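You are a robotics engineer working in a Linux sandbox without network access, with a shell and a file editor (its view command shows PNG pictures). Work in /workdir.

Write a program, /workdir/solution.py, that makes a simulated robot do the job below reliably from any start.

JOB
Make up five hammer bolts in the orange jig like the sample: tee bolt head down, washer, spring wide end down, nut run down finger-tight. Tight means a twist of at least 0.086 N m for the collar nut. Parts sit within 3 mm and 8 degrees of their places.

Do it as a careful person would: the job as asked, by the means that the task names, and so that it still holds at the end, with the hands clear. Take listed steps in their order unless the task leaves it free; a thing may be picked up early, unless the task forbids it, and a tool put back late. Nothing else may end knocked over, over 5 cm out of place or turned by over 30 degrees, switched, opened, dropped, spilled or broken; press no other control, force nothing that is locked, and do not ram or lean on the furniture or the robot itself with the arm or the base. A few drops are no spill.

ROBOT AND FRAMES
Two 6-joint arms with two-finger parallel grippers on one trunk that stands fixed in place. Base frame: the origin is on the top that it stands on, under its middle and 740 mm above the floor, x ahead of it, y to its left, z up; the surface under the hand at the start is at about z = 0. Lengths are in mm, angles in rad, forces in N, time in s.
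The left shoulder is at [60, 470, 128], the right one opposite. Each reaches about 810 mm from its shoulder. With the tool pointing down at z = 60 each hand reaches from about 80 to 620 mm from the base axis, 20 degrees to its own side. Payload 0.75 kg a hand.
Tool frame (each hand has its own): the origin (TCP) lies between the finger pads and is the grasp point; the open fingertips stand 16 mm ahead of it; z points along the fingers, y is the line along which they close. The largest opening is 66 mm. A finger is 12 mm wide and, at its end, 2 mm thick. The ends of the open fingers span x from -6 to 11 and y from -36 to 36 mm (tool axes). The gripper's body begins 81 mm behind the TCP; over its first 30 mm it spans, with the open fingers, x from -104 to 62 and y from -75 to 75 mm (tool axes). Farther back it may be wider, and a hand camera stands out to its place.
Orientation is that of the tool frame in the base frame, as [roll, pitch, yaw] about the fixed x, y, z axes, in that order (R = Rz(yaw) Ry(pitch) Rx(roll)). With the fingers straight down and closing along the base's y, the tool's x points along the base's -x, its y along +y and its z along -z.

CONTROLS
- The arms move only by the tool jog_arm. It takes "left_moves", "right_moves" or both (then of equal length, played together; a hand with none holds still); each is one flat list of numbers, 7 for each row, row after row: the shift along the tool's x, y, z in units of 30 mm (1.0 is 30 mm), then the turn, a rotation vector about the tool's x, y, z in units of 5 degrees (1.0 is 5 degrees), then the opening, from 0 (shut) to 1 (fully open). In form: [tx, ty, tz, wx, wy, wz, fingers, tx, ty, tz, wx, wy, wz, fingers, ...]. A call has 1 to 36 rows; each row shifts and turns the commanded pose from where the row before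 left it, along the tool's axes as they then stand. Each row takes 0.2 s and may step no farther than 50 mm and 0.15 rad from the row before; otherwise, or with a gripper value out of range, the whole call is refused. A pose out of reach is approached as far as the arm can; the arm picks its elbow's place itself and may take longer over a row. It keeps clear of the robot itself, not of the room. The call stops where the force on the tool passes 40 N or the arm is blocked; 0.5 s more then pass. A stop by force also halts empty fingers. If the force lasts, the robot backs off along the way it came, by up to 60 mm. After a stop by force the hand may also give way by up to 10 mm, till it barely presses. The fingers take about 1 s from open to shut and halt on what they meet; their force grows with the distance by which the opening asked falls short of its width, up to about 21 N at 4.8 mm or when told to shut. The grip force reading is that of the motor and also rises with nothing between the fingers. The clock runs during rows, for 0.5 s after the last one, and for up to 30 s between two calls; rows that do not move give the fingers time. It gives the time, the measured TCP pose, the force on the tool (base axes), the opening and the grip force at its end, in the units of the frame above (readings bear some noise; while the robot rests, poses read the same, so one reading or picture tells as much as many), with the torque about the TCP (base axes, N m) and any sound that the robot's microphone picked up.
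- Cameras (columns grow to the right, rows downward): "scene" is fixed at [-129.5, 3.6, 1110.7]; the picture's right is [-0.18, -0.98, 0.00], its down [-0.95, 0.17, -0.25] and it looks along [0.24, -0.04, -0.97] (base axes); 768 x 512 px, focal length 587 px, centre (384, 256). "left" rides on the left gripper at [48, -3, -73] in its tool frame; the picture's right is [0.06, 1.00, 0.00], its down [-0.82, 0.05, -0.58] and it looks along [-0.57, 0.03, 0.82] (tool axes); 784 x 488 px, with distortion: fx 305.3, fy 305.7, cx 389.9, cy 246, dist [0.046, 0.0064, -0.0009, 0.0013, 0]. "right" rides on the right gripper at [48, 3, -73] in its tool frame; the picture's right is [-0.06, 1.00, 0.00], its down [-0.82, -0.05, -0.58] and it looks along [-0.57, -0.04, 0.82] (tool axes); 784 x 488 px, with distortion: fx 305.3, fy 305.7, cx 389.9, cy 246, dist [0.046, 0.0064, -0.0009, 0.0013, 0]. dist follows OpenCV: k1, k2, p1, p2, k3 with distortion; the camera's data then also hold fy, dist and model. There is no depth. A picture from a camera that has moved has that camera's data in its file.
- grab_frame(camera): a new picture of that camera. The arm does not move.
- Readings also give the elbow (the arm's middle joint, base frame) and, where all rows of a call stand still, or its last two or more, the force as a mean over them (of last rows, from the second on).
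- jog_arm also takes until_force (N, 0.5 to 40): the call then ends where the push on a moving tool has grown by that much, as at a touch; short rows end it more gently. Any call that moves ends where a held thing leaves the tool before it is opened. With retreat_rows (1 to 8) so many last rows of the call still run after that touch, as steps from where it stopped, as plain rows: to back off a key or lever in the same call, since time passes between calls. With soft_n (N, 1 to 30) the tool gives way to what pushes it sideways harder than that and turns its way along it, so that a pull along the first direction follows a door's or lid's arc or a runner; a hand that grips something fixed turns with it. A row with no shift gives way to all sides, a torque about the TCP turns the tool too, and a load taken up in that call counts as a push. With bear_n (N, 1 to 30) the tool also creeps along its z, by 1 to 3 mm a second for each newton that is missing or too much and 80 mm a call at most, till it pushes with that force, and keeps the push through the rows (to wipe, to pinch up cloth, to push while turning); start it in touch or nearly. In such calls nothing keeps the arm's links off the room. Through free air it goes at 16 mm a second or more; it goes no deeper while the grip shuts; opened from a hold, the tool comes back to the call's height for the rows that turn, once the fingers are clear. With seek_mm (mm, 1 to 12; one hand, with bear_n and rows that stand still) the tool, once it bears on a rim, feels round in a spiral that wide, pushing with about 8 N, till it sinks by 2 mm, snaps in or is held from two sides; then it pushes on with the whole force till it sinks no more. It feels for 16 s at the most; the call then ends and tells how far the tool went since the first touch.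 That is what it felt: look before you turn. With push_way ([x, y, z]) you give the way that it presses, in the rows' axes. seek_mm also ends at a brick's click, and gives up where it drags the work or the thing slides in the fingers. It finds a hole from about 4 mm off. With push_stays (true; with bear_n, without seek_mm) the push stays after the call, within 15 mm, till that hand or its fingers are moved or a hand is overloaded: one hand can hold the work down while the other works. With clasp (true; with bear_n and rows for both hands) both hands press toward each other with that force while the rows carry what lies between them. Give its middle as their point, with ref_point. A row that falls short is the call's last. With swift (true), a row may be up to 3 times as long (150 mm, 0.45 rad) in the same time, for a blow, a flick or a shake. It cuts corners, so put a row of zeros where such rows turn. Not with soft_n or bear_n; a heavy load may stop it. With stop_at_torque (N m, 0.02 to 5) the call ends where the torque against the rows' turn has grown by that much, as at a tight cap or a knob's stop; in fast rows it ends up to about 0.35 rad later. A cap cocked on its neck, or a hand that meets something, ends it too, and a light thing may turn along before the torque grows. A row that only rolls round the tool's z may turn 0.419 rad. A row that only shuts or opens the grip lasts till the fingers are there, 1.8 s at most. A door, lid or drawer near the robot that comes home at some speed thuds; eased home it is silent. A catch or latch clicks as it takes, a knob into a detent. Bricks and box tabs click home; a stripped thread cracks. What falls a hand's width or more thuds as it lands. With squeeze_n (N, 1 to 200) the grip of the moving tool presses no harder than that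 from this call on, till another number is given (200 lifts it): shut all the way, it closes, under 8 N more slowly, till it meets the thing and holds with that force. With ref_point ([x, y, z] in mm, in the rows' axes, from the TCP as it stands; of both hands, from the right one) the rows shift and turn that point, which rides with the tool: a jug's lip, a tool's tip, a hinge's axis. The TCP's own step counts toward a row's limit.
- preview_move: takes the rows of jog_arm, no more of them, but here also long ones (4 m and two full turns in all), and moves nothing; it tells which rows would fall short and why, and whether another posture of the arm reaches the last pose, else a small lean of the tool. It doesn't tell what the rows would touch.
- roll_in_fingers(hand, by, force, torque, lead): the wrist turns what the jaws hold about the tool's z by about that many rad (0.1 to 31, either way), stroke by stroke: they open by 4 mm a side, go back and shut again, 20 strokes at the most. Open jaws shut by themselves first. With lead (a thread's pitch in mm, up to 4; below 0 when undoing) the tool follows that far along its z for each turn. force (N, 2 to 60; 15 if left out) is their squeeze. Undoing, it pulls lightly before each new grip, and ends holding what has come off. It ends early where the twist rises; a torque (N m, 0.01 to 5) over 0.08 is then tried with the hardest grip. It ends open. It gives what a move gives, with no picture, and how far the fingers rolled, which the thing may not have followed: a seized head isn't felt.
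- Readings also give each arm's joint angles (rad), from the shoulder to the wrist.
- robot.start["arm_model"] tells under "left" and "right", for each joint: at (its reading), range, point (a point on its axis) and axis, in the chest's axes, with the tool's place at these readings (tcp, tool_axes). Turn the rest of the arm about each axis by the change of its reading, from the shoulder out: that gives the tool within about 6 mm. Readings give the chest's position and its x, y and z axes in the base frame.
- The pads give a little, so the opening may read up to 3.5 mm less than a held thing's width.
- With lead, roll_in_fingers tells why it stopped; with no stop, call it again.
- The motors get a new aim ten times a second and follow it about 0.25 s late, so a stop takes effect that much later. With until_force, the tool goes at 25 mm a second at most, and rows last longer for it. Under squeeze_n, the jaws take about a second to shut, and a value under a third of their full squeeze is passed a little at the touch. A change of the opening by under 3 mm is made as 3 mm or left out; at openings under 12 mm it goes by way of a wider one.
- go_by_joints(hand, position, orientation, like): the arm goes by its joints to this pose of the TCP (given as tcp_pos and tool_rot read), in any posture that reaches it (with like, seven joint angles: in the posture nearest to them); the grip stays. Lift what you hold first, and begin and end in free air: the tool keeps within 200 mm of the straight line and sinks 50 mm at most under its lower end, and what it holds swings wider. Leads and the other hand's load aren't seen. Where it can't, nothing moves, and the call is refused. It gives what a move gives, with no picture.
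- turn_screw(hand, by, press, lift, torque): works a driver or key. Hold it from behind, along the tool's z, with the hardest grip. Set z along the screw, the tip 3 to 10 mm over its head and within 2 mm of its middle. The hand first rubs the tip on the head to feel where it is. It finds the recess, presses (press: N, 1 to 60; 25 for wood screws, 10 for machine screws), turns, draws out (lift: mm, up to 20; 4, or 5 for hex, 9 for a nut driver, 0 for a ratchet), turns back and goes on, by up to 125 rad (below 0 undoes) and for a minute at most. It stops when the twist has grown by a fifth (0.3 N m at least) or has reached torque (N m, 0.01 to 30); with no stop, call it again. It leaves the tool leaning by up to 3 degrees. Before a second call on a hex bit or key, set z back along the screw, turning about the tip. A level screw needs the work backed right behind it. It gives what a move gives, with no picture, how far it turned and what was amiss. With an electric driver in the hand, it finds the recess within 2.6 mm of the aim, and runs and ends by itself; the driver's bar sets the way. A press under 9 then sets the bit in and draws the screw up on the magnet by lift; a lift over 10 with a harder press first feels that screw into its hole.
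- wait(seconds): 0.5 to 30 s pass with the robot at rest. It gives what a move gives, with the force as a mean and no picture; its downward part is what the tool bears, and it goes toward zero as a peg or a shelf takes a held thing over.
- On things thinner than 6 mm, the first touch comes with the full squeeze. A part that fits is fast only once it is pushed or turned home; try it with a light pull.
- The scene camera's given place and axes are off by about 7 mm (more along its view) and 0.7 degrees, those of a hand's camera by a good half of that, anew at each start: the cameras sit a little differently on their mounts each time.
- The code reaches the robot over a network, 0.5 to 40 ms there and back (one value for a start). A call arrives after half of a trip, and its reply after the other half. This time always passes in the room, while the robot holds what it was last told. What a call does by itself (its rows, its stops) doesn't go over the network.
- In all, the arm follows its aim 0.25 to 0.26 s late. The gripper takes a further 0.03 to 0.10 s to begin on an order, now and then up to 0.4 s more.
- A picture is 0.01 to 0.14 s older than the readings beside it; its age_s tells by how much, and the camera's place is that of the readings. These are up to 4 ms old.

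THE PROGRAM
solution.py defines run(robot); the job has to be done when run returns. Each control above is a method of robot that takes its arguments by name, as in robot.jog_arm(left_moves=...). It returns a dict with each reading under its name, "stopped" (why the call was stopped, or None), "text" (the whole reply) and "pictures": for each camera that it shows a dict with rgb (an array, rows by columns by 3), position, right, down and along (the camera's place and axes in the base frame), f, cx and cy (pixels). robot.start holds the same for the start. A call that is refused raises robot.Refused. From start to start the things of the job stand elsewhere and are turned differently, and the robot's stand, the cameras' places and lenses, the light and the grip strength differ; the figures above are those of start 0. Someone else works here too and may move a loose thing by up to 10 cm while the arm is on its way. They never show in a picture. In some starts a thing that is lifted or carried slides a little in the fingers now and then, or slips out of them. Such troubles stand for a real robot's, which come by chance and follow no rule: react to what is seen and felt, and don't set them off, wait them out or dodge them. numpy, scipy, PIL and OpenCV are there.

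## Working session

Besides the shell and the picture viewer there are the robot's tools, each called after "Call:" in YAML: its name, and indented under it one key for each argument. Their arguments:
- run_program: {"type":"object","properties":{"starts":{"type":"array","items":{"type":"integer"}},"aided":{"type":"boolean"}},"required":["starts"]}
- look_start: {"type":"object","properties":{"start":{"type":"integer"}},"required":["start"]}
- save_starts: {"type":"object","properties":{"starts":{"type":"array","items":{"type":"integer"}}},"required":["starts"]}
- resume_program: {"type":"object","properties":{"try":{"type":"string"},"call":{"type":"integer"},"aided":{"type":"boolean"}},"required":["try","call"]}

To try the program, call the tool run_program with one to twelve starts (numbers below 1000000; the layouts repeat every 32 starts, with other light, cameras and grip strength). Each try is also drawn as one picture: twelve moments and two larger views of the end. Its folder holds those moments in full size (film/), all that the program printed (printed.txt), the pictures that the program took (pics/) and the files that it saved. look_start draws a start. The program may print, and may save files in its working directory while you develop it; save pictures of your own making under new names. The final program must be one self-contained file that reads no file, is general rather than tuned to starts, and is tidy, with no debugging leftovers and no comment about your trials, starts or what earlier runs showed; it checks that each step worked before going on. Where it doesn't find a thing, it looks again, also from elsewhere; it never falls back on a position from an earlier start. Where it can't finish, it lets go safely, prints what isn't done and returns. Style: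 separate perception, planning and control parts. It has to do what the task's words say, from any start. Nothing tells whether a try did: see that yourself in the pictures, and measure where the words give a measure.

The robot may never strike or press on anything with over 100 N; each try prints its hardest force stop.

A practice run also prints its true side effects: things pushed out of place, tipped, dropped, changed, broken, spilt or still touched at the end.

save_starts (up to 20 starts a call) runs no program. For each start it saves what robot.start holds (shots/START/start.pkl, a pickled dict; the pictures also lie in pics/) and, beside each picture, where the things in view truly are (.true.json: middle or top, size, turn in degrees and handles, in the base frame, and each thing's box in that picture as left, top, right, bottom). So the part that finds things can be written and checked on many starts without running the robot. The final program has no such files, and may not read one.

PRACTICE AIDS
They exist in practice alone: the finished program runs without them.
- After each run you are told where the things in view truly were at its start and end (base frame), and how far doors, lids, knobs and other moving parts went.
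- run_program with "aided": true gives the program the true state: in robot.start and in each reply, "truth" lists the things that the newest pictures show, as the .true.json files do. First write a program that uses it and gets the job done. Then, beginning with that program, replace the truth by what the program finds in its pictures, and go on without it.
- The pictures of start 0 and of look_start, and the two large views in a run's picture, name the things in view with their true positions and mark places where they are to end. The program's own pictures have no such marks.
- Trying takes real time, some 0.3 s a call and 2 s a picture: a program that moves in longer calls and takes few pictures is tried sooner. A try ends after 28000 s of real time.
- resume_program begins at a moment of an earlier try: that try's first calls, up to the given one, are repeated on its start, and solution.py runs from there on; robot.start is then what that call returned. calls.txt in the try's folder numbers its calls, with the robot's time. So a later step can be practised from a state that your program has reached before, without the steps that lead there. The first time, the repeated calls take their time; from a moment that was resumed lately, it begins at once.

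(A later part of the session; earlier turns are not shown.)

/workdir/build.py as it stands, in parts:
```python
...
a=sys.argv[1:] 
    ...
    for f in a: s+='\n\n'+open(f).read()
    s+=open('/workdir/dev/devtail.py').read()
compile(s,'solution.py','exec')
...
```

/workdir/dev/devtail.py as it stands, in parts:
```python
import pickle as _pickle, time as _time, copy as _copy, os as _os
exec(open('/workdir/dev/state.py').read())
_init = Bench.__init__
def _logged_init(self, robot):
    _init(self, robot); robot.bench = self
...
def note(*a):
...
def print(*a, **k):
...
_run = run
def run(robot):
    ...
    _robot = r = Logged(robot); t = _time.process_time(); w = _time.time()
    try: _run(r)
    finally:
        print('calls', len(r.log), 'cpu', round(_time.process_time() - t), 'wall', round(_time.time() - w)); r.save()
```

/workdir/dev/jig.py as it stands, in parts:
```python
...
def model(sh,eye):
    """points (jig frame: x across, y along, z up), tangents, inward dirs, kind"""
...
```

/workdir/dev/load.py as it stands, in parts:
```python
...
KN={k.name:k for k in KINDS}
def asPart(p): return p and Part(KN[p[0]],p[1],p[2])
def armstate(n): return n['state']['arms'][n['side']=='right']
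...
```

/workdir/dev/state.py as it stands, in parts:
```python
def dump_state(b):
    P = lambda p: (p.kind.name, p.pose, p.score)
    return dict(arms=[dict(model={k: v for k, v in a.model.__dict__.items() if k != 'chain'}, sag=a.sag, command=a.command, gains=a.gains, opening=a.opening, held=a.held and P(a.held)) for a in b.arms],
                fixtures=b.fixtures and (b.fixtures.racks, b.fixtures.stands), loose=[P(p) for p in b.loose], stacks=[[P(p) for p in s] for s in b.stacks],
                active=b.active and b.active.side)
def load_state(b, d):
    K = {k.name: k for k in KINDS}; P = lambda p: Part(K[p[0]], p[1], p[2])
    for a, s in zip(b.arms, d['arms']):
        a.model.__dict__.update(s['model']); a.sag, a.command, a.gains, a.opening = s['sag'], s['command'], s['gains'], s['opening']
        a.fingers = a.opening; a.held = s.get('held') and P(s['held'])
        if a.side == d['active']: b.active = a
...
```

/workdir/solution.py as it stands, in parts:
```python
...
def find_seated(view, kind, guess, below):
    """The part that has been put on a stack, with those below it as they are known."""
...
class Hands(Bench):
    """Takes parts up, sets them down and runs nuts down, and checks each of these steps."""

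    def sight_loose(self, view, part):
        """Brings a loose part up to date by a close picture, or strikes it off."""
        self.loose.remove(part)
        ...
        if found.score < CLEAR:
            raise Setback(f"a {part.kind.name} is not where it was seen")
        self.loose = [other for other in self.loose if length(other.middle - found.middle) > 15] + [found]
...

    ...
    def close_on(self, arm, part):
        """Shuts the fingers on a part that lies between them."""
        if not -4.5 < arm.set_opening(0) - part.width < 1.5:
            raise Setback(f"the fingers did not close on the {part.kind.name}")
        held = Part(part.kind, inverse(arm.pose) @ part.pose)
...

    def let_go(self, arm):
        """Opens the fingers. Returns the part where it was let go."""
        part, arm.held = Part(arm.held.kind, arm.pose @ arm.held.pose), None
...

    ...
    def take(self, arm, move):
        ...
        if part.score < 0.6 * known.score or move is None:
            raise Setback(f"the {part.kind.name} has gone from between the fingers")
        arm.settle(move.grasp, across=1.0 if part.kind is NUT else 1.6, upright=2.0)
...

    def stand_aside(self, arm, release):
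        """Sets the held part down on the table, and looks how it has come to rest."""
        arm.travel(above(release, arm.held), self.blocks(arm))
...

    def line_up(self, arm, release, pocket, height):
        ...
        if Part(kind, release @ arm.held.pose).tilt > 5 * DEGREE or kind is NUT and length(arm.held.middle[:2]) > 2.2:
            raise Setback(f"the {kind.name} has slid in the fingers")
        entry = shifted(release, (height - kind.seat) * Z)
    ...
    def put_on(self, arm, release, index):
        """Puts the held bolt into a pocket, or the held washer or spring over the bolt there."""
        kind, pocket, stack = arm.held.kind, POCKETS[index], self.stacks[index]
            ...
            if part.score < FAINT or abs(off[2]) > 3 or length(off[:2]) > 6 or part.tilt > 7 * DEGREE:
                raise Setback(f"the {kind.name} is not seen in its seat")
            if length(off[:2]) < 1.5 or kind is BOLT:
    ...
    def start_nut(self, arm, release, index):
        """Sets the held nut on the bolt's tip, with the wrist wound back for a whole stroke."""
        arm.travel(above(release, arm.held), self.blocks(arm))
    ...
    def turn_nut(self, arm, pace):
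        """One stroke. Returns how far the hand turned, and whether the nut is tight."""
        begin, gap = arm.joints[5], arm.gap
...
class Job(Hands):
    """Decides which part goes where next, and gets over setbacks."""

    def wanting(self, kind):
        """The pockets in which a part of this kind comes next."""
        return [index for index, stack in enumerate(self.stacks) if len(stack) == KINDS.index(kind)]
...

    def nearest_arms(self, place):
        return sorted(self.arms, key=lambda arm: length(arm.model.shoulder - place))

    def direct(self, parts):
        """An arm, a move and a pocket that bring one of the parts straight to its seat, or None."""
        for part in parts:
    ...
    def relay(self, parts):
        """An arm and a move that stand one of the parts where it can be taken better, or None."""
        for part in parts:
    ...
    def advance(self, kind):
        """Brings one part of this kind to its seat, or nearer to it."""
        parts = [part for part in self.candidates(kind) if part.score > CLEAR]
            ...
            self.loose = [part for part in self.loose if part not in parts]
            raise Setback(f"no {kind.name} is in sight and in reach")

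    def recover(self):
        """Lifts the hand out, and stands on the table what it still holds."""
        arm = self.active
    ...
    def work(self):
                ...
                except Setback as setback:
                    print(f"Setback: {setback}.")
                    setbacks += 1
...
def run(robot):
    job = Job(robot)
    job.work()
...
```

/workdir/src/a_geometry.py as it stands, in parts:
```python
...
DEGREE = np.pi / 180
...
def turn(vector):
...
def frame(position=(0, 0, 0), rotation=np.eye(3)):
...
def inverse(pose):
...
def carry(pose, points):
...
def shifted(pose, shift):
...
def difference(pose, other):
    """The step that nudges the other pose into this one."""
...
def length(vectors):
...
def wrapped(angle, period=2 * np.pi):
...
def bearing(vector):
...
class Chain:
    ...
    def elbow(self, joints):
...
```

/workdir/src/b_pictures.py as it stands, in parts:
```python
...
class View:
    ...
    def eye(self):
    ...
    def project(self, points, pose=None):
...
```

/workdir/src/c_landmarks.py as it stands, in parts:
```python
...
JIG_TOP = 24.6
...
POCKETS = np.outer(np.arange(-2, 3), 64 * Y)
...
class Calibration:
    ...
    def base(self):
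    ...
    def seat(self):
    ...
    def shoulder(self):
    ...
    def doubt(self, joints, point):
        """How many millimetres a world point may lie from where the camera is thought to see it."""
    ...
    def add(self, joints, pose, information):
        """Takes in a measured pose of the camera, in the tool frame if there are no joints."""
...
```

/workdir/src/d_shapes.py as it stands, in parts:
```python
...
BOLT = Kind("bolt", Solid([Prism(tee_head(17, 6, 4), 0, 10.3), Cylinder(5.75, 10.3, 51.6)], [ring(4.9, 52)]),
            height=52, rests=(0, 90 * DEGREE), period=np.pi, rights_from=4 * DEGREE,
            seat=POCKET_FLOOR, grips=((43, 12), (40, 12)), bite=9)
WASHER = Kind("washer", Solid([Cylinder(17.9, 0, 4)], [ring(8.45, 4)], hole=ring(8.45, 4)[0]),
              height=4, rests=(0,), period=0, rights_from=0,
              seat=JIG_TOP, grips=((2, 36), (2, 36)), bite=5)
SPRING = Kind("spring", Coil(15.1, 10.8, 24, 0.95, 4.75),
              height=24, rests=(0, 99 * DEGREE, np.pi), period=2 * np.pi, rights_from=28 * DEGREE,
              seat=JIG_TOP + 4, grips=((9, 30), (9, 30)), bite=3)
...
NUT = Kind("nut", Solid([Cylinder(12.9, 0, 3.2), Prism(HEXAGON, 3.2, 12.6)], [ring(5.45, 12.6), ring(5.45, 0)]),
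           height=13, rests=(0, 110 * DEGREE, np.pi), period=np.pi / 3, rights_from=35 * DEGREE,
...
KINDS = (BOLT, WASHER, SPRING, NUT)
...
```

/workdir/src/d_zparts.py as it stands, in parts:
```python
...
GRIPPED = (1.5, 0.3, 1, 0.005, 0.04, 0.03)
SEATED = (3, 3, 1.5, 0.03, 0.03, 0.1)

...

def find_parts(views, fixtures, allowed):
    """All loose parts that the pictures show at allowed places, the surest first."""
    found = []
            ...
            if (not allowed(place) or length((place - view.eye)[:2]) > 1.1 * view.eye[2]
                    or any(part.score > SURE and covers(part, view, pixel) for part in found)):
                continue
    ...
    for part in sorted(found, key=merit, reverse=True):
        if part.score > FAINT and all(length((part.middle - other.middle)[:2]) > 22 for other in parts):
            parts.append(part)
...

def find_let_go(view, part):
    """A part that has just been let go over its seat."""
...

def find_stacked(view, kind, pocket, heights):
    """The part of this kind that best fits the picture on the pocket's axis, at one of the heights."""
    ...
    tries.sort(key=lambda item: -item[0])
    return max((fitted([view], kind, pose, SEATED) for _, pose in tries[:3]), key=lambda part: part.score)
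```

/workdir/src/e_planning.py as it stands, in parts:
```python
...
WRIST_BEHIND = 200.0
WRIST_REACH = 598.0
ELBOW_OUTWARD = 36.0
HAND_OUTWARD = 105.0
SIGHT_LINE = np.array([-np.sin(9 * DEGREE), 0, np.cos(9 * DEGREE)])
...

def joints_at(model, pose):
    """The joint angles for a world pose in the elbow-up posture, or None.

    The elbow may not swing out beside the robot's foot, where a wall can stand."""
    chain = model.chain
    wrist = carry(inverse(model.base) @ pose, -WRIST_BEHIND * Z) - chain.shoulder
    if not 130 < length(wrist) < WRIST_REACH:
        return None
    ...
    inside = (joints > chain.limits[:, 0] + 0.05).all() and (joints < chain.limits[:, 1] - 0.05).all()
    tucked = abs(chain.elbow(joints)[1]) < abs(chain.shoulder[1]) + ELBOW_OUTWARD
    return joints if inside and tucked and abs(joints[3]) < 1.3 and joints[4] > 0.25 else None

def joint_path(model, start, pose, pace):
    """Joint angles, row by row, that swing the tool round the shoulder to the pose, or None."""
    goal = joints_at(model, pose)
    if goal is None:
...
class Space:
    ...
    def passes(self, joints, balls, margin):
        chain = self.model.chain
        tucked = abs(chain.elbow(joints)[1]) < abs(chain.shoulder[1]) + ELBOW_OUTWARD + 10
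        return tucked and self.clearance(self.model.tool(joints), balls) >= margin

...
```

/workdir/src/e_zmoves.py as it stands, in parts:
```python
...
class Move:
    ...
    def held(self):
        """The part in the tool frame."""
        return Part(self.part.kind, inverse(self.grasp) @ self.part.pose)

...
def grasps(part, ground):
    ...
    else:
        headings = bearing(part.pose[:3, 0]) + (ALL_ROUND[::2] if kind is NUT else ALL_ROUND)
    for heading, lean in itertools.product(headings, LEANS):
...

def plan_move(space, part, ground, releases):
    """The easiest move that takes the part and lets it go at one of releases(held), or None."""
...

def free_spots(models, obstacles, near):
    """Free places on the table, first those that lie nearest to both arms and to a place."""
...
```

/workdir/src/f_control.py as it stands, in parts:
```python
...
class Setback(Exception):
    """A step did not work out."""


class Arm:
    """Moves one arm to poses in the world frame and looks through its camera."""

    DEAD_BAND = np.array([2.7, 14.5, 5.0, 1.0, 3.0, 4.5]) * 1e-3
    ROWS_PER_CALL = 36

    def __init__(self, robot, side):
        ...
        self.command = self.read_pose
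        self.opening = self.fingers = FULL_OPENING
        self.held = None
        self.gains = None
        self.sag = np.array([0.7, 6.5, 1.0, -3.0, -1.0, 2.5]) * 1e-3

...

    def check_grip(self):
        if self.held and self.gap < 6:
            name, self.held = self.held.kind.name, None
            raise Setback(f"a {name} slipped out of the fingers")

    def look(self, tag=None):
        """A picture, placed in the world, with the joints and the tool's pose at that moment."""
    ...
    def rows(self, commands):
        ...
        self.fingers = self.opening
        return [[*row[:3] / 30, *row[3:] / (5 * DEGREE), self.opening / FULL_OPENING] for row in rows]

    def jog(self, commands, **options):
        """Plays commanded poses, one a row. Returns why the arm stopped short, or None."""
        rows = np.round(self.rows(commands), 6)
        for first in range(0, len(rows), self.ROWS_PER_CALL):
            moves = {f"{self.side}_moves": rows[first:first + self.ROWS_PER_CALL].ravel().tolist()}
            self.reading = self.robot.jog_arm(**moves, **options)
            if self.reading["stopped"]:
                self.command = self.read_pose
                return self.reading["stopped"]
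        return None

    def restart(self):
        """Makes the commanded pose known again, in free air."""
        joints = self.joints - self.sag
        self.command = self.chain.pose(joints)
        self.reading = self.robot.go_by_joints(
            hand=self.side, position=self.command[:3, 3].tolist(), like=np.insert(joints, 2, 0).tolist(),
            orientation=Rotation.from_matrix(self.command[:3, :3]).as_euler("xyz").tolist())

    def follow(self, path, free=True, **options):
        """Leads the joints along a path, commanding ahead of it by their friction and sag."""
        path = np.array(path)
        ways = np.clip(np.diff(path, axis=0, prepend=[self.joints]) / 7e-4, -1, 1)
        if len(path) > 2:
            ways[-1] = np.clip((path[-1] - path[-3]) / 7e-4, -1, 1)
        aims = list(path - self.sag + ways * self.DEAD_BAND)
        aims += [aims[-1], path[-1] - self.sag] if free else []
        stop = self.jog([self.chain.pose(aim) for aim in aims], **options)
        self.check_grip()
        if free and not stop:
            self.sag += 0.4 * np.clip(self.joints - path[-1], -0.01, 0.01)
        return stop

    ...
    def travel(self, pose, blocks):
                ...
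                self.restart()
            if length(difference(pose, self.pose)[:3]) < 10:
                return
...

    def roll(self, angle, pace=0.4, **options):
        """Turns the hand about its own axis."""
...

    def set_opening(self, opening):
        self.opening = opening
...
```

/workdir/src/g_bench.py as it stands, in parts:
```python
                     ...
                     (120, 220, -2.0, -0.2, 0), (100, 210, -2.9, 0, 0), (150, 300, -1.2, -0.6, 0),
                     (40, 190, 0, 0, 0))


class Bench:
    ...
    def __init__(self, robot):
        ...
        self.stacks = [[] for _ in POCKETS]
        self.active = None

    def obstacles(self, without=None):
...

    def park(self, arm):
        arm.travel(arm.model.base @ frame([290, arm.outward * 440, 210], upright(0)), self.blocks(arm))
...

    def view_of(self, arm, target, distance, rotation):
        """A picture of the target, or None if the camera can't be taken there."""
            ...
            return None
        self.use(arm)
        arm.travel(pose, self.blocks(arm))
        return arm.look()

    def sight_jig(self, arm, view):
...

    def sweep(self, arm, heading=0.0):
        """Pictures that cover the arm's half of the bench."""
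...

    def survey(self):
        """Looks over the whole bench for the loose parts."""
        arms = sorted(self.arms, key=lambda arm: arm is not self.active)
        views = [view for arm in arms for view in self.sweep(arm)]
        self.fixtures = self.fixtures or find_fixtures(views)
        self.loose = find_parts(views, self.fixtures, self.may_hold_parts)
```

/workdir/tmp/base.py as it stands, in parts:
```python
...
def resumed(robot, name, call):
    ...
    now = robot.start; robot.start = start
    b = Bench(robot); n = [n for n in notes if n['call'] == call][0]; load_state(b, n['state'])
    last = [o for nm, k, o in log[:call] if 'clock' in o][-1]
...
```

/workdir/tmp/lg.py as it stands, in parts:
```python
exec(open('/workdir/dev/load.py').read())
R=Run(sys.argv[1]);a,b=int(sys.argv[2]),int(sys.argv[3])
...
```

View /workdir/tmp/a.png

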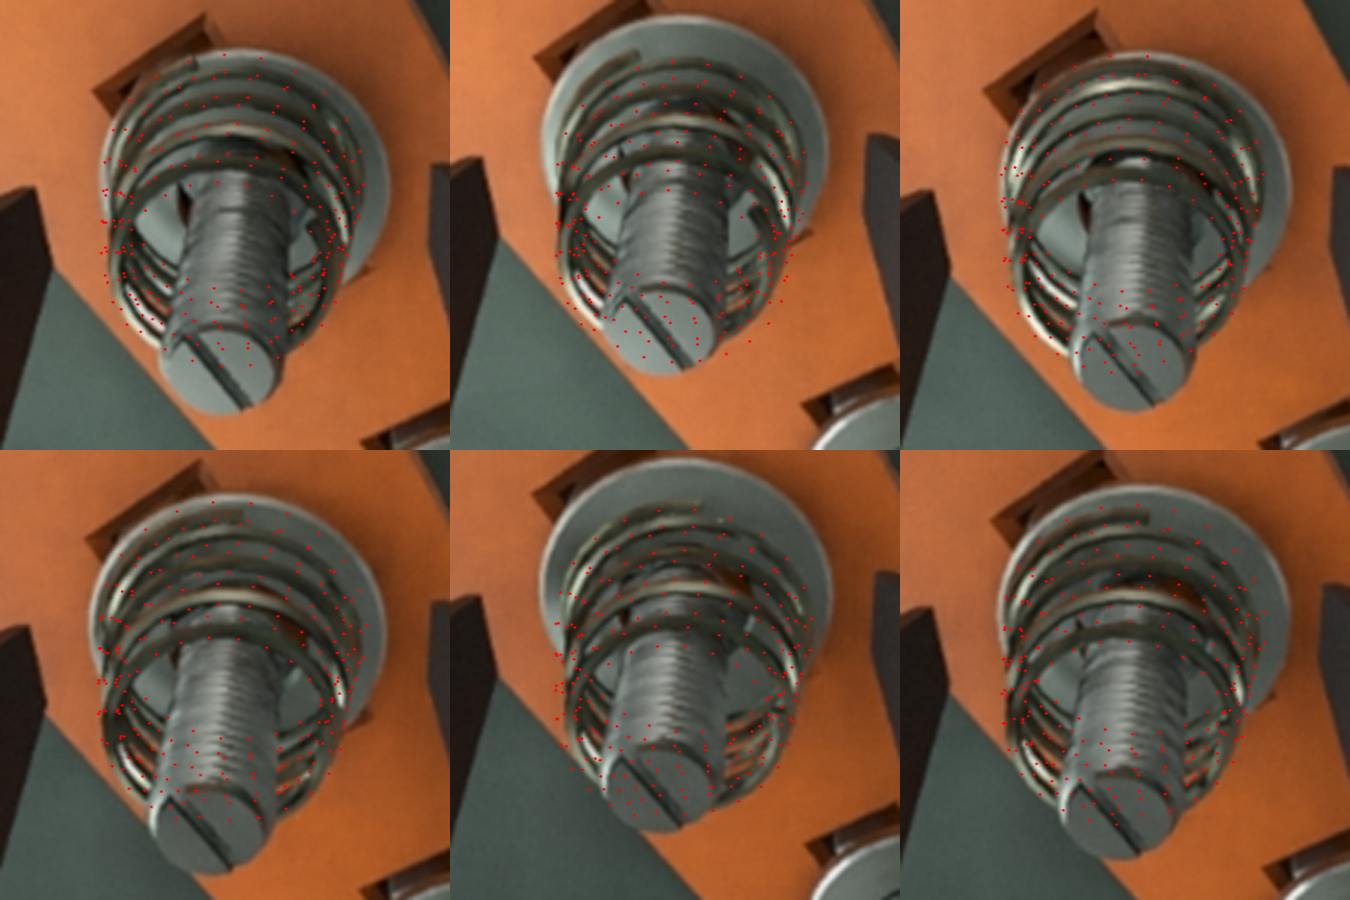

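```bash
cd /workdir && cat > tmp/ed.py <<'E'
def sub(f,a,b,n=1):
    f='/workdir/src/'+f if not f.startswith(('dev','tmp','build')) else '/workdir/'+f
    s=open(f).read(); assert a in s,(f,a); open(f,'w').write(s.replace(a,b,n))
def between(f,a,b,new):
    f='/workdir/src/'+f
    s=open(f).read(); i=s.index(a); j=s.index(b,i+1) if b else len(s); open(f,'w').write(s[:i]+new+s[j:])
E
python3 - <<'E'
exec(open('/workdir/tmp/ed.py').read())
sub('d_zparts.py','SEATED = (3, 3, 1.5, 0.03, 0.03, 0.1)','SEATED = (3, 3, 0.03, 0.002, 0.002, 0.1)\nSTACKED = (3, 3, 1.5, 0.03, 0.03, 0.2)')
between('d_zparts.py','def find_let_go','def find_stacked','''def find_seated(view, part, pocket):
    """A part that has just been let go, supposing that it has come to rest in its seat."""
    seated = frame(pocket + part.kind.seat * Z, turn(np.cross(part.pose[:3, 2], Z)) @ part.pose[:3, :3])
    others = [shifted(seated, [x, y, 0]) for x in range(-4, 5) for y in range(-4, 5)]
    return find_again(view, part.at(seated), others, SEATED)


''')
sub('d_zparts.py','fitted([view], kind, pose, SEATED)','fitted([view], kind, pose, STACKED)')
# planning
sub('e_planning.py','WRIST_REACH = 598.0\n','WRIST_REACH = 598.0\nEASY_REACH = 582.0\n')
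sub('e_planning.py','''def joints_at(model, pose):
    """The joint angles for a world pose in the elbow-up posture, or None.

    The elbow may not swing out beside the robot's foot, where a wall can stand."""''','''def elbow_room(chain, joints):
    """How much farther the elbow may swing out; a wall stands beside the robot's left foot."""
    return abs(chain.shoulder[1]) + ELBOW_OUTWARD - chain.elbow(joints)[1]


def joints_at(model, pose, reach=EASY_REACH):
    """The joint angles for a world pose in the elbow-up posture, or None."""''')
sub('e_planning.py','length(wrist) < WRIST_REACH:','length(wrist) < reach:')
sub('e_planning.py','''    tucked = abs(chain.elbow(joints)[1]) < abs(chain.shoulder[1]) + ELBOW_OUTWARD
    return joints if inside and tucked and''','''    tucked = elbow_room(chain, joints) > (0 if reach == EASY_REACH else -12)
    return joints if inside and tucked and''')
sub('e_planning.py','goal = joints_at(model, pose)','goal = joints_at(model, pose, WRIST_REACH)')
sub('e_planning.py','''        chain = self.model.chain
        tucked = abs(chain.elbow(joints)[1]) < abs(chain.shoulder[1]) + ELBOW_OUTWARD + 10
        return tucked and self''','''        tucked = elbow_room(self.model.chain, joints) > -15
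        return tucked and self''')
sub('e_zmoves.py','return Part(self.part.kind, inverse(self.grasp) @ self.part.pose)','return self.part.at(inverse(self.grasp) @ self.part.pose)')
between('e_zmoves.py','def plan_move','def free_spots','''def plan_move(space, part, ground, releases, allowed):
    """The easiest move that takes the part and lets it go at one of releases(held), or None.

    The arm has the last word on each pose by allowed(pose)."""
    options = []
    for grasp in grasps(part, ground):
        if joints_at(space.model, grasp) is not None:
            options += [(cost + strain(space.model, grasp) + strain(space.model, release), Move(part, grasp, release))
                        for cost, release in releases(Move(part, grasp, grasp).held)]
    options.sort(key=lambda option: option[0])
    known = {}

    def works(pose, margin, held):
        key = (margin, np.round(pose * [50, 50, 50, 0.5]).astype(int).tobytes())
        if key not in known:
            known[key] = approachable(space, pose, part.width + SLACK, margin, held) and allowed(pose)
        return known[key]

    for margin, (_, move) in itertools.product((7.0, 2.0), options):
        if works(move.release, margin, move.held) and works(move.grasp, margin, move.held):
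            return move
    return None


''')
sub('e_zmoves.py','''        headings = bearing(part.pose[:3, 0]) + (ALL_ROUND[::2] if kind is NUT else ALL_ROUND)''','''        headings = bearing(part.pose[:3, 0]) + (ALL_ROUND[::2] if kind is NUT else ALL_ROUND)''')
# control
sub('f_control.py','''    ROWS_PER_CALL = 36
''','''    USUAL_SAG = np.array([0.7, 6.5, 1.0, -3.0, -1.0, 2.5]) * 1e-3
    ROWS_PER_CALL = 36
''')
sub('f_control.py','self.sag = np.array([0.7, 6.5, 1.0, -3.0, -1.0, 2.5]) * 1e-3','self.sag = self.USUAL_SAG\n        self.failed_at = []')
between('f_control.py','    def check_grip','    def look','''    def check_grip(self):
        if self.held and (self.gap < 0.6 * self.grip_gap or "left the tool" in (self.reading["stopped"] or "")):
            name, self.held = self.held.kind.name, None
            raise Lost(f"a {name} slipped out of the fingers")

''')
sub('f_control.py','''    """A step did not work out."""
''','''    """A step did not work out."""


class Lost(Setback):
    """A part is not where it was thought to be."""
''')
sub('f_control.py','self.opening = self.fingers = FULL_OPENING','self.opening = self.fingers = self.grip_gap = FULL_OPENING')
sub('f_control.py','''        return [[*row[:3] / 30, *row[3:] / (5 * DEGREE), self.opening / FULL_OPENING] for row in rows]
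''','''        return rows

    def moves(self, rows):
        """The argument that gives the robot these rows."""
        rows = [[*row[:3] / 30, *row[3:] / (5 * DEGREE), self.opening / FULL_OPENING] for row in rows]
        return {f"{self.side}_moves": np.round(rows, 6).ravel().tolist()}
''')
between('f_control.py','    def jog','    def restart','''    def jog(self, commands, **options):
        """Plays commanded poses, one a row. Returns why the arm stopped short, or None."""
        rows = self.rows(commands)
        for first in range(0, len(rows), self.ROWS_PER_CALL):
            self.reading = self.robot.jog_arm(**self.moves(rows[first:first + self.ROWS_PER_CALL]), **options)
            if self.reading["stopped"]:
                self.command = self.read_pose
                return self.reading["stopped"]
            if "out of reach" in self.reading["text"]:
                self.command = self.chain.pose(self.joints - self.sag)
                return "out of reach"
        return None

    def allows(self, pose):
        """Whether the robot would bring the hand down to the pose, and has not failed there before."""
        if any(length(difference(pose, other) / [8, 8, 8, 0.2, 0.2, 0.2]) < 1 for other in self.failed_at):
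            return False
        start, goal = self.joints, joints_at(self.model, pose) - self.sag
        poses = [shifted(self.chain.pose(start + share * (goal - start)), (60 + 90 * np.sin(np.pi * share)) * Z)
                 for share in np.arange(1, 7) / 6]
        poses += [shifted(self.chain.pose(goal), height * Z) for height in (25, -4)]
        rows = [difference(inverse(a) @ b, np.eye(4)) for a, b in zip([self.command] + poses, poses)]
        try:
            short = re.search(r"fall short: row ([\\d, ]+)", self.robot.preview_move(**self.moves(rows))["text"])
        except self.robot.Refused:
            return True
        return not short or str(len(rows)) not in re.findall(r"\\d+", short[1])

''')
sub('f_control.py','''            self.sag += 0.4 * np.clip(self.joints - path[-1], -0.01, 0.01)
''','''            learnt = self.sag + 0.4 * np.clip(self.joints - path[-1], -0.01, 0.01)
            self.sag = self.USUAL_SAG + np.clip(learnt - self.USUAL_SAG, -0.014, 0.014)
''')
sub('f_control.py','''    def roll(self''','''    def press(self, pose, depth):
        """Lowers the tool from just over the pose until it bears lightly on what is there."""
        joints = self.model.joints_for(shifted(pose, -depth * Z), self.joints)
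        return "out of reach" if joints is None else self.follow([(joints + self.joints) / 2, joints], free=False)

    def roll(self''')
E
grep -n "look(\|note(" src/*.py | wc -l
```

```text
22
```

```bash
cd /workdir && cat > src/h_handling.py <<'E'


# =============================================================================
# Control: handling the parts
# =============================================================================

GENTLY = {"until_force": 25}
OFF_CENTRE = {BOLT: 3.0, WASHER: 2.0, SPRING: 1.7}
LEAD = 1.75
STROKE = 5 * np.pi / 3
NUT_PERCH = BOLT_TIP - 3.2
NUT_GRIP = FINGERTIP + 4.8
NUT_OPENING = 31.0
FINGER_TIGHT = 0.2


class Hands(Bench):
    """Takes parts up, sets them down and runs nuts down, and checks each of these steps."""

    def sight_loose(self, view, part):
        """Brings a loose part up to date by a close picture, or strikes it off."""
        self.loose.remove(part)
        found = identify(view, view.project(part.middle), self.fixtures)[0]
        note("loose", found.kind.name, found.score, found.middle - part.middle, found.floor, found.tilt / DEGREE)
        if found.score < CLEAR:
            raise (Lost if part.score > CLEAR else Setback)(f"a {part.kind.name} is not where it was seen")
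        self.loose = [other for other in self.loose if length(other.middle - found.middle) > 15] + [found]
        return found

    def sight_neighbours(self, view, part):
        """Adds the parts that have newly turned up beside this one. Returns whether there are any."""
        found = find_parts([view], self.fixtures, known=self.loose,
                           allowed=lambda place: length(place - part.middle) < 85 and self.may_hold_parts(place))
        found = [other for other in found if other.score > CLEAR]
        note("neighbours", *[(p.kind.name, p.middle.round(), round(p.score, 2)) for p in found]) if found else None
        self.loose += found
        return bool(found)

    def sight_held(self, arm, view):
        found = find_held(view, arm.held)
        note("held", found.score, difference(found.pose, arm.held.pose) * [1, 1, 1, 57, 57, 57])
        if found.score < 0.3:
            raise Setback(f"the {found.kind.name} is not seen as it was gripped")
        arm.held = found

    def close_on(self, arm, part):
        """Shuts the fingers on a part that lies between them."""
        if not -4.5 < arm.set_opening(0) - part.width < 1.5:
            raise Lost(f"the fingers did not close on the {part.kind.name}")
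        held = part.at(inverse(arm.pose) @ part.pose)
        arm.held, arm.grip_gap = held.at(shifted(held.pose, -held.middle[1] * Y)), arm.gap

    def let_go(self, arm):
        """Opens the fingers. Returns the part where it was let go."""
        part, arm.held = arm.held.at(arm.pose @ arm.held.pose), None
        arm.set_opening(min(FULL_OPENING, arm.gap + SLACK))
        return part

    def rise(self, arm):
        """Lifts the hand to where it can move off; straight up as far as the arm reaches."""
        top = above(arm.pose, arm.held)
        if joints_at(arm.model, top, WRIST_REACH) is None:
            top = self.space(arm).raised(arm.pose, top[2, 3])
        if top is None or arm.go(top):
            raise Setback(f"the {arm.side} hand does not come up")

    def take(self, arm, move):
        """Picks the part up. Returns False if things lie otherwise than planned."""
        self.use(arm)
        arm.opening = FULL_OPENING
        arm.failed_at.append(move.grasp)
        arm.travel(above(move.grasp), self.blocks(arm))
        arm.failed_at.pop()
        view = arm.look("hover")
        known = self.sight_loose(view, move.part)
        move = move.adapted(known)
        if self.sight_neighbours(view, known) or move is None:
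            return False
        arm.failed_at.append(move.grasp)
        arm.opening = known.width + SLACK
        stop = arm.go(shifted(move.grasp, 4 * Z), **GENTLY)
        if stop or not arm.settle(move.grasp, upright=0.8) and arm.distance(move.grasp) > 3.5:
            raise Lost(f"the hand does not get down to a {known.kind.name}")
        view = arm.look("low")
        part = fitted([view], known.kind, known.pose)
        note("low", part.score, part.middle - known.middle, difference(move.grasp, arm.pose)[:3])
        move = move.adapted(part)
        if part.score < 0.5 * known.score or move is None:
            raise Lost(f"the {part.kind.name} has gone from between the fingers")
        part.imprint = Imprint(view, part)
        arm.settle(move.grasp, across=1.0 if part.kind is NUT else 1.6, upright=1.5)
        self.close_on(arm, part)
        self.loose.remove(known)
        arm.failed_at.pop()
        self.rise(arm)
        return True

    def stand_aside(self, arm, release):
        """Sets the held part down on the table, and looks how it has come to rest."""
        spot = carry(release, arm.held.middle) * [1, 1, 0]
        arm.travel(above(release, arm.held), self.blocks(arm))
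        arm.go(shifted(release, 16 * Z))
        arm.held = max(arm.held.at(arm.held.pose), find_held(arm.look("aside"), arm.held), key=lambda part: part.score > 0.3)
        release = lowered(arm.held, release[:3, :3], spot)
        arm.go(shifted(release, 3 * Z), pace=6, **GENTLY) or arm.press(release, 2)
        part = self.let_go(arm)
        self.loose.append(part)
        self.rise(arm)
        self.sight_loose(arm.look("stood"), part)

    def line_up(self, arm, release, index):
        """Brings the held part just over the mouth of a pocket, or the tip of the bolt in it.

        Returns the tool's pose that seats it."""
        kind = arm.held.kind
        height = (JIG_TOP if kind is BOLT else BOLT_TIP) + 3.5 - kind.seat
        if kind is BOLT:
            arm.go(shifted(release, (height + 10) * Z))
        self.sight_jig(arm, view := arm.look("over"))
        self.sight_held(arm, view)
        release = seated(arm.held, release[:3, :3], POCKETS[index])
        askew = arm.held.at(release @ arm.held.pose).tilt > 5 * DEGREE or lean_of(release) > 0.45
        if askew or kind is NUT and length(arm.held.middle[:2]) > 2.2:
            raise Setback(f"the {kind.name} has slid in the fingers")
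        entry = shifted(release, height * Z)
        arm.go(entry)
        arm.settle(entry, upright=1.5, tries=8)
        note("entry", difference(arm.pose, entry)[:3])
        if length(difference(arm.pose, entry)[:2]) > 1.8:
            raise Setback(f"the {kind.name} does not come over its place")
        self.unsure.add(index)
        return release

    def lower_into_seat(self, arm, release):
        """Lowers the held part until it rests in its seat, or the fingertips are just over the jig."""
        drop = JIG_TOP + 1.5 - lowest(release, FINGERTIPS)
        release = shifted(release, max(0.0, drop) * Z)
        stop = arm.go(shifted(release, 2.5 * Z), pace=6, **GENTLY)
        if not stop:
            arm.settle(shifted(release, 2 * Z), across=0.8, upright=2.0, tries=3)
            stop = arm.press(release, 2.5 if drop < -2.5 else 0.0)
        note("down", difference(arm.pose, release)[:3], stop)
        if stop or arm.pose[2, 3] - release[2, 3] > 4.5:
            raise Setback(f"the {arm.held.kind.name} does not go down")

    def put_on(self, arm, release, index):
        """Puts the held bolt into a pocket, or the held washer or spring over the bolt there."""
        kind, pocket = arm.held.kind, POCKETS[index]
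        arm.travel(above(release, arm.held), self.blocks(arm))
        release = self.line_up(arm, release, index)
        for again in (True, True, True, False):
            self.lower_into_seat(arm, release)
            part = self.let_go(arm)
            part = find_seated(arm.look("seated"), part, pocket)
            off = (part.pose[:3, 3] - pocket) * [1, 1, 0]
            note("seated", part.score, off)
            if part.score < (0.3 if kind is SPRING else 0.38) or length(off) > (3 if kind is BOLT else 5.5):
                raise Lost(f"the {kind.name} is not seen in its seat")
            if length(off) < OFF_CENTRE[kind] or not again:
                break
            arm.settle(shifted(release, off + max(0.0, JIG_TOP + 0.5 - lowest(release, FINGERTIPS)) * Z), across=1.2)
            self.close_on(arm, part)
            release = seated(arm.held, release[:3, :3], pocket)
        self.rise(arm)
        self.stacks[index].append(part)
        self.unsure.discard(index)

    def start_nut(self, arm, release, index):
        """Sets the held nut on the bolt's tip, with the wrist wound back for a whole stroke."""
        arm.travel(above(release, arm.held), self.blocks(arm))
        arm.roll(-STROKE / 2 - arm.joints[5])
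        arm.check_grip()
        release = self.line_up(arm, frame(rotation=upright(heading_of(arm.pose))), index)
        arm.go(shifted(release, (NUT_PERCH - 1.5 - NUT.seat) * Z), pace=3)
        self.sight_held(arm, arm.look("pressed"))
        nut = arm.held.at(arm.pose @ arm.held.pose)
        note("pressed", nut.pose[:3, 3] - POCKETS[index], nut.tilt / DEGREE)
        if nut.pose[2, 3] > BOLT_TIP - 0.5 or nut.tilt > 6 * DEGREE:
            raise Setback("the nut does not sink on to the bolt's tip")
        arm.held = None
        self.stacks[index].append(nut)

    def grip_nut(self, arm, nut, pocket):
        """Winds the open hand back and shuts it on two flats of a nut that is on its bolt."""
        back = -STROKE / 2 - arm.joints[5]
        arm.roll(back + wrapped(heading_of(arm.pose) - back - bearing(nut.pose[:3, 0]), NUT.period))
        arm.settle(frame(pocket + (nut.pose[2, 3] + NUT_GRIP) * Z, upright(heading_of(arm.pose))), upright=0.9)
        if not -3 < arm.set_opening(0) - nut.width < 3:
            raise Setback("the fingers did not close on the nut's flats")

    def turn_nut(self, arm, pace):
        """One stroke. Returns how far the hand turned, and whether the nut is tight."""
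        begin, gap = arm.joints[5], arm.gap
        stop = arm.roll(min(STROKE, arm.chain.limits[5, 1] - 0.3 - begin), pace, stop_at_torque=0.08)
        note("stroke", arm.joints[5] - begin, arm.twist, arm.gap - gap, arm.pose[2, 3], stop and "stop")
        for _ in range(10 if stop or arm.twist > 0.12 else 0):
            if arm.twist > FINGER_TIGHT and arm.rest().twist > FINGER_TIGHT or arm.gap > gap + 0.7:
                return arm.joints[5] - begin, True
            arm.roll(0.03 if arm.twist > 0.1 else 0.05)
            note("step", arm.joints[5] - begin, arm.twist, arm.gap - gap)
        return arm.joints[5] - begin, False

    def run_down(self, arm, index):
        """Turns the nut that is in the fingers down, stroke by stroke, until it is finger-tight."""
        pocket, stack = POCKETS[index], self.stacks[index]
        for _ in range(14):
            height = min(stack[-1].pose[2, 3], NUT_PERCH)
            turned, tight = self.turn_nut(arm, 0.4 if height > NUT.seat + 3.5 else 0.18)
            arm.set_opening(NUT_OPENING)
            height = max(NUT.seat, height - turned / (2 * np.pi) * LEAD)
            nut = find_stacked(arm.look("turned"), NUT, pocket, [height])
            off = nut.pose[:3, 3] - pocket - NUT.seat * Z
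            note("nut", nut.score, off, height - NUT.seat, nut.tilt / DEGREE, wrapped(bearing(nut.pose[:3, 0]) - heading_of(arm.pose), NUT.period) / DEGREE, tight)
            if nut.score < 0.3 or length(off[:2]) > 3:
                raise Lost("the nut is not seen on its bolt")
            stack[-1] = nut.at(frame(pocket + (height + nut.pose[2, 3]) / 2 * Z, nut.pose[:3, :3]))
            if tight and abs(off[2]) < 2:
                self.rise(arm)
                self.tight.add(index)
                self.unsure.discard(index)
                return
            if tight:
                break
            self.grip_nut(arm, stack[-1], pocket)
        raise Setback("the nut does not run down to the spring")

    def return_to_nut(self, arm, index):
        """Takes hold of a nut that has been left loose on its bolt."""
        pocket, nut = POCKETS[index], self.stacks[index][-1]
        grasp = frame(pocket + (nut.pose[2, 3] + NUT_GRIP) * Z, upright(bearing(pocket - arm.model.shoulder)))
        self.use(arm)
        self.unsure.add(index)
        arm.opening = NUT_OPENING
        arm.travel(above(grasp), self.blocks(arm))
        arm.go(grasp, **GENTLY)
        self.grip_nut(arm, nut, pocket)
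E
cat > src/i_job.py <<'E'


# =============================================================================
# The job
# =============================================================================

PATIENCE = 12


class Job(Hands):
    """Decides which part goes where next, and gets over setbacks."""

    def wanting(self, kind):
        """The pockets in which a part of this kind comes next."""
        return [index for index, stack in enumerate(self.stacks) if len(stack) == KINDS.index(kind)]

    def untightened(self):
        return [index for index, stack in enumerate(self.stacks) if len(stack) == len(KINDS) and index not in self.tight]

    def progress(self):
        return sum(len(stack) for stack in self.stacks) + len(self.tight)

    def candidates(self, kind):
        parts = sorted((part for part in self.loose if part.kind is kind), key=merit, reverse=True)
        return parts[:len(self.wanting(kind))]

    def plan(self, arm, part, releases):
        ground = max([0.0] + [top for top in (RACK_PLATE, JIG_TOP) if part.floor > top - 3])
        return plan_move(Space(arm.model, self.obstacles(part)), part, ground, releases, arm.allows)

    def direct(self, parts):
        """An arm, a move and a pocket that bring one of the parts straight to its seat, or None."""
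        for part in parts:
            for arm in self.nearest_arms(part.middle) if part.upright else []:
                for index in sorted(self.wanting(part.kind), key=lambda i: length(POCKETS[i] - arm.model.shoulder)):
                    move = self.plan(arm, part, lambda held: onto_pocket(held, POCKETS[index]))
                    if move:
                        return arm, move, index
        return None

    def spots(self, part):
        obstacles = self.obstacles(part) + [self.fixtures.jig]
        return free_spots([arm.model for arm in self.arms], obstacles, part.middle)

    def relay(self, parts):
        """An arm and a move that stand one of the parts where it can be taken better, or None."""
        for part in parts:
            for spot in self.spots(part):
                if part.upright and length((spot - part.middle)[:2]) < 30:
                    continue
                for arm in self.nearest_arms(part.middle):
                    move = self.plan(arm, part, lambda held: onto_table(held, spot))
                    if move:
                        return arm, move
        return None

    def advance(self, kind):
        """Brings one part of this kind to its seat, or nearer to it."""
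        parts = self.candidates(kind)
        parts = [part for part in parts if part.score > CLEAR] or parts
        if kind is NUT and self.untightened():
            index = self.untightened()[0]
            arm = self.nearest_arms(POCKETS[index])[0]
            self.return_to_nut(arm, index)
            self.run_down(arm, index)
        elif plan := self.direct(parts):
            arm, move, index = plan
            note("DIRECT", kind.name, arm.side, move.part.middle, index, lean_of(move.grasp) / DEGREE)
            if self.take(arm, move):
                if kind is NUT:
                    self.start_nut(arm, move.release, index)
                    self.run_down(arm, index)
                else:
                    self.put_on(arm, move.release, index)
        elif plan := self.relay(parts):
            arm, move = plan
            note("RELAY", kind.name, arm.side, move.part.middle, move.release[:3, 3], lean_of(move.grasp) / DEGREE)
            if self.take(arm, move):
                self.stand_aside(arm, move.release)
        else:
            for arm in self.arms:
                arm.failed_at.clear()
            raise Lost(f"no {kind.name} is in sight and in reach")

    def free_hand(self):
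        """Lifts the hand out, and stands on the table what it still holds."""
        arm = self.active
        if not arm.held and arm.opening == 0:
            arm.set_opening(min(FULL_OPENING, arm.gap + SLACK))
        self.rise(arm)
        arm.restart()
        if arm.held:
            space = Space(arm.model, self.obstacles())
            options = [(cost + strain(arm.model, release), release)
                       for spot in self.spots(arm.held.at(arm.pose @ arm.held.pose))
                       for cost, release in onto_table(arm.held, spot)]
            options.sort(key=lambda option: option[0])
            release = next((pose for _, pose in options if approachable(space, pose, arm.gap + SLACK, 5, arm.held)), None)
            if release is None:
                raise Setback(f"there is no room to set the {arm.held.kind.name} down")
            self.stand_aside(arm, release)

    def take_stock(self):
        """Looks again at whatever a setback has put in doubt."""
        for index in sorted(self.unsure):
            self.inspect(index)
        if self.stale:
            self.survey()

    def work(self):
        self.calibrate()
        fruitless, best, upset = dict.fromkeys(KINDS, 0), 0, False
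        while True:
            try:
                if upset:
                    self.free_hand()
                upset = False
                self.take_stock()
                kinds = [kind for kind in KINDS if fruitless[kind] < PATIENCE
                         and (self.wanting(kind) or kind is NUT and self.untightened())]
                if not kinds:
                    return
                fruitless[kinds[0]] += 1
                self.advance(kinds[0])
                if self.progress() > best:
                    best, fruitless[kinds[0]] = self.progress(), 0
            except Setback as setback:
                print(f"Setback: {setback}.")
                self.stale |= isinstance(setback, Lost)
                self.setbacks += 1
                upset = True
                if self.setbacks > 40:
                    return

    def report(self):
        for index, stack in enumerate(self.stacks):
            if len(stack) < len(KINDS):
                print(f"Not done: pocket {index + 1} lacks its {', '.join(kind.name for kind in KINDS[len(stack):])}.")
            elif index not in self.tight:
                print(f"Not done: the nut in pocket {index + 1} is not tight.")
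        if len(self.tight) == len(POCKETS):
            print("All five hammer bolts are made up.")


def run(robot):
    job = Job(robot)
    try:
        job.work()
        job.park(job.active)
    except Setback as setback:
        print(f"Giving up: {setback}.")
    job.report()
E
python3 - <<'E'
exec(open('/workdir/tmp/ed.py').read())
sub('h_handling.py','''        arm.held = max(arm.held.at(arm.held.pose), find_held(arm.look("aside"), arm.held), key=lambda part: part.score > 0.3)
''','''        found = find_held(arm.look("aside"), arm.held)
        note("held", found.score, difference(found.pose, arm.held.pose) * [1, 1, 1, 57, 57, 57])
        arm.held = found if found.score > FAINT else arm.held
''')
sub('h_handling.py','''        arm.go(shifted(release, 3 * Z), pace=6, **GENTLY) or arm.press(release, 2)
''','''        if not arm.go(shifted(release, 3 * Z), pace=6, **GENTLY):
            arm.press(release, 2)
''')
sub('d_zparts.py','''def find_parts(views, fixtures, allowed):
    """All loose parts that the pictures show at allowed places, the surest first."""''','''def find_parts(views, fixtures, allowed, known=()):
    """The loose parts, besides the known ones, that the pictures show at allowed places, the surest first."""''')
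sub('d_zparts.py','''                    or any(part.score > SURE and covers(part, view, pixel) for part in found)):''','''                    or any(covers(part, view, pixel) for part in [*known, *(p for p in found if p.score > SURE)])):''')
sub('d_zparts.py','> 22 for other in parts):','> 22 for other in [*known, *parts]):')
sub('f_control.py','''        start, goal = self.joints,''','''        if length((pose[:3, 3] - self.model.shoulder)[:2]) > 260:
            return True
        start, goal = self.joints,''')
sub('f_control.py','''    def check_grip''','''    def distance(self, pose):
        return length(pose[:3, 3] - self.pose[:3, 3])

    def check_grip''')
sub('f_control.py','if length(difference(pose, self.pose)[:3]) < 10:','if self.distance(pose) < 10:')
sub('f_control.py','''    def set_opening''','''    def rest(self):
        self.reading = self.robot.wait(seconds=0.5)
        return self

    def set_opening''')
sub('g_bench.py','''        self.active = None
''','''        self.tight = set()
        self.unsure = set()
        self.stale = True
        self.surveys = self.setbacks = 0
        self.active = None
''')
sub('g_bench.py','''    def park(self''','''    def nearest_arms(self, place):
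        return sorted(self.arms, key=lambda arm: length(arm.model.shoulder - place))

    def park(self''')
between('g_bench.py','    def survey',None,'''    def survey(self):
        """Looks over the whole bench for the loose parts, each time from other sides."""
        heading = SURVEY_HEADINGS[self.surveys % len(SURVEY_HEADINGS)]
        arms = sorted(self.arms, key=lambda arm: arm is not self.active)
        views = [view for arm in arms for view in self.sweep(arm, arm.outward * heading)]
        self.fixtures = self.fixtures or find_fixtures(views)
        self.loose = find_parts(views, self.fixtures, self.may_hold_parts)
        note("SURVEY", *[f"{p.kind.name[0]}{p.score:.2f}" + ("" if p.upright else f"/{p.tilt / DEGREE:.0f}") for p in self.loose])
        self.surveys += 1
        self.stale = False

    def inspect(self, index):
        """Looks at what a pocket holds."""
        pocket = POCKETS[index]
        arm = self.nearest_arms(pocket)[0]
        view = self.view_of(arm, pocket + 40 * Z, 150, upright(bearing(pocket - arm.model.shoulder)), "stack")
        if view is None:
            raise Setback("a pocket can't be looked at")
        self.sight_jig(arm, view)
        stack = read_stack(view, pocket)
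        note("STACK", index, len(self.stacks[index]), len(stack))
        self.stale |= len(stack) < len(self.stacks[index])
        self.stacks[index] = stack
        self.unsure.discard(index)
''')
sub('g_bench.py','''def view_of(self, arm, target, distance, rotation):''','''def view_of(self, arm, target, distance, rotation, tag=None):''')
sub('g_bench.py','''        self.use(arm)
        arm.travel(pose, self.blocks(arm))
        return arm.look()''','''        self.use(arm)
        arm.opening = FULL_OPENING
        arm.travel(pose, self.blocks(arm))
        return arm.look(tag)''')
sub('g_bench.py','def sweep(self, arm, heading=0.0):','def sweep(self, arm, heading):')
sub('g_bench.py','''                     (40, 190, 0, 0, 0))
''','''                     (40, 190, 0, 0, 0))
SURVEY_HEADINGS = (0.0, -0.35, 0.35, 0.0, -0.9)
''')
open('/workdir/src/d_zparts.py','a').write('''

def read_stack(view, pocket):
    """The parts that a pocket holds, from the bolt up."""
    stack = []
    for kind in KINDS:
        part = find_stacked(view, kind, pocket, kind.seat + np.arange(0, 11 if kind is NUT else 1, 2.5))
        note("stacked", kind.name, part.score, part.pose[:3, 3] - pocket - kind.seat * Z)
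        stack.append(part)
    count = max([i + 1 for i, part in enumerate(stack) if part.score > 0.4] + [0])
    return stack[:count]
''')
sub('dev/state.py',"P = lambda p: (p.kind.name, p.pose, p.score)","P = lambda p: (p.kind.name, p.pose, p.score, p.imprint and p.imprint.__dict__)")
sub('dev/state.py',"active=b.active and b.active.side)","active=b.active and b.active.side, more=dict(tight=b.tight, unsure=b.unsure, stale=b.stale, surveys=b.surveys))")
sub('dev/state.py',"P = lambda p: Part(K[p[0]], p[1], p[2])","P = lambda p: Part(K[p[0]], p[1], p[2], mk_imprint(p[3]) if len(p) > 3 else None)\n    b.__dict__.update(d.get('more', dict(stale=False)))")
sub('dev/state.py',"a.held = s.get('held') and P(s['held'])","a.held = s.get('held') and P(s['held']); a.grip_gap = a.held.width - 2 if a.held else 66")
open('/workdir/dev/state.py','a').write('''def mk_imprint(d):
    if not d: return None
    i = Imprint.__new__(Imprint); i.__dict__.update(d); return i
''')
sub('dev/load.py',"def asPart(p): return p and Part(KN[p[0]],p[1],p[2])","exec(open('/workdir/dev/state.py').read())\ndef note(*a): pass\ndef asPart(p): return p and Part(KN[p[0]],p[1],p[2],mk_imprint(p[3]) if len(p)>3 else None)")
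sub('tmp/base.py','b = Bench(robot)','b = Job(robot)')
sub('dev/devtail.py','''    try: _run(r)
''','''    try: _run(r)
    except Exception:
        import traceback; print('CRASH', traceback.format_exc()[-700:])
''')
E
cat > tmp/x22.py <<'E'
# dev: a picture of the stack after each placement
_put_on, _run_down = Hands.put_on, Hands.run_down
def _stack_picture(self, index):
    arm = self.nearest_arms(POCKETS[index])[0]
    if arm is self.active:
        self.robot.tag = f"stack{index}"
        self.view_of(arm, POCKETS[index] + 40 * Z, 150, upright(bearing(POCKETS[index] - arm.model.shoulder)))
        self.robot.tag = None
def put_on(self, arm, release, index):
    _put_on(self, arm, release, index); _stack_picture(self, index)
def run_down(self, arm, index):
    _run_down(self, arm, index); _stack_picture(self, index)
Hands.put_on, Hands.run_down = put_on, run_down
E
python3 build.py tmp/x22.py && python3 -c "exec(open('/workdir/dev/load.py').read())"
```

```text
(no output)
```

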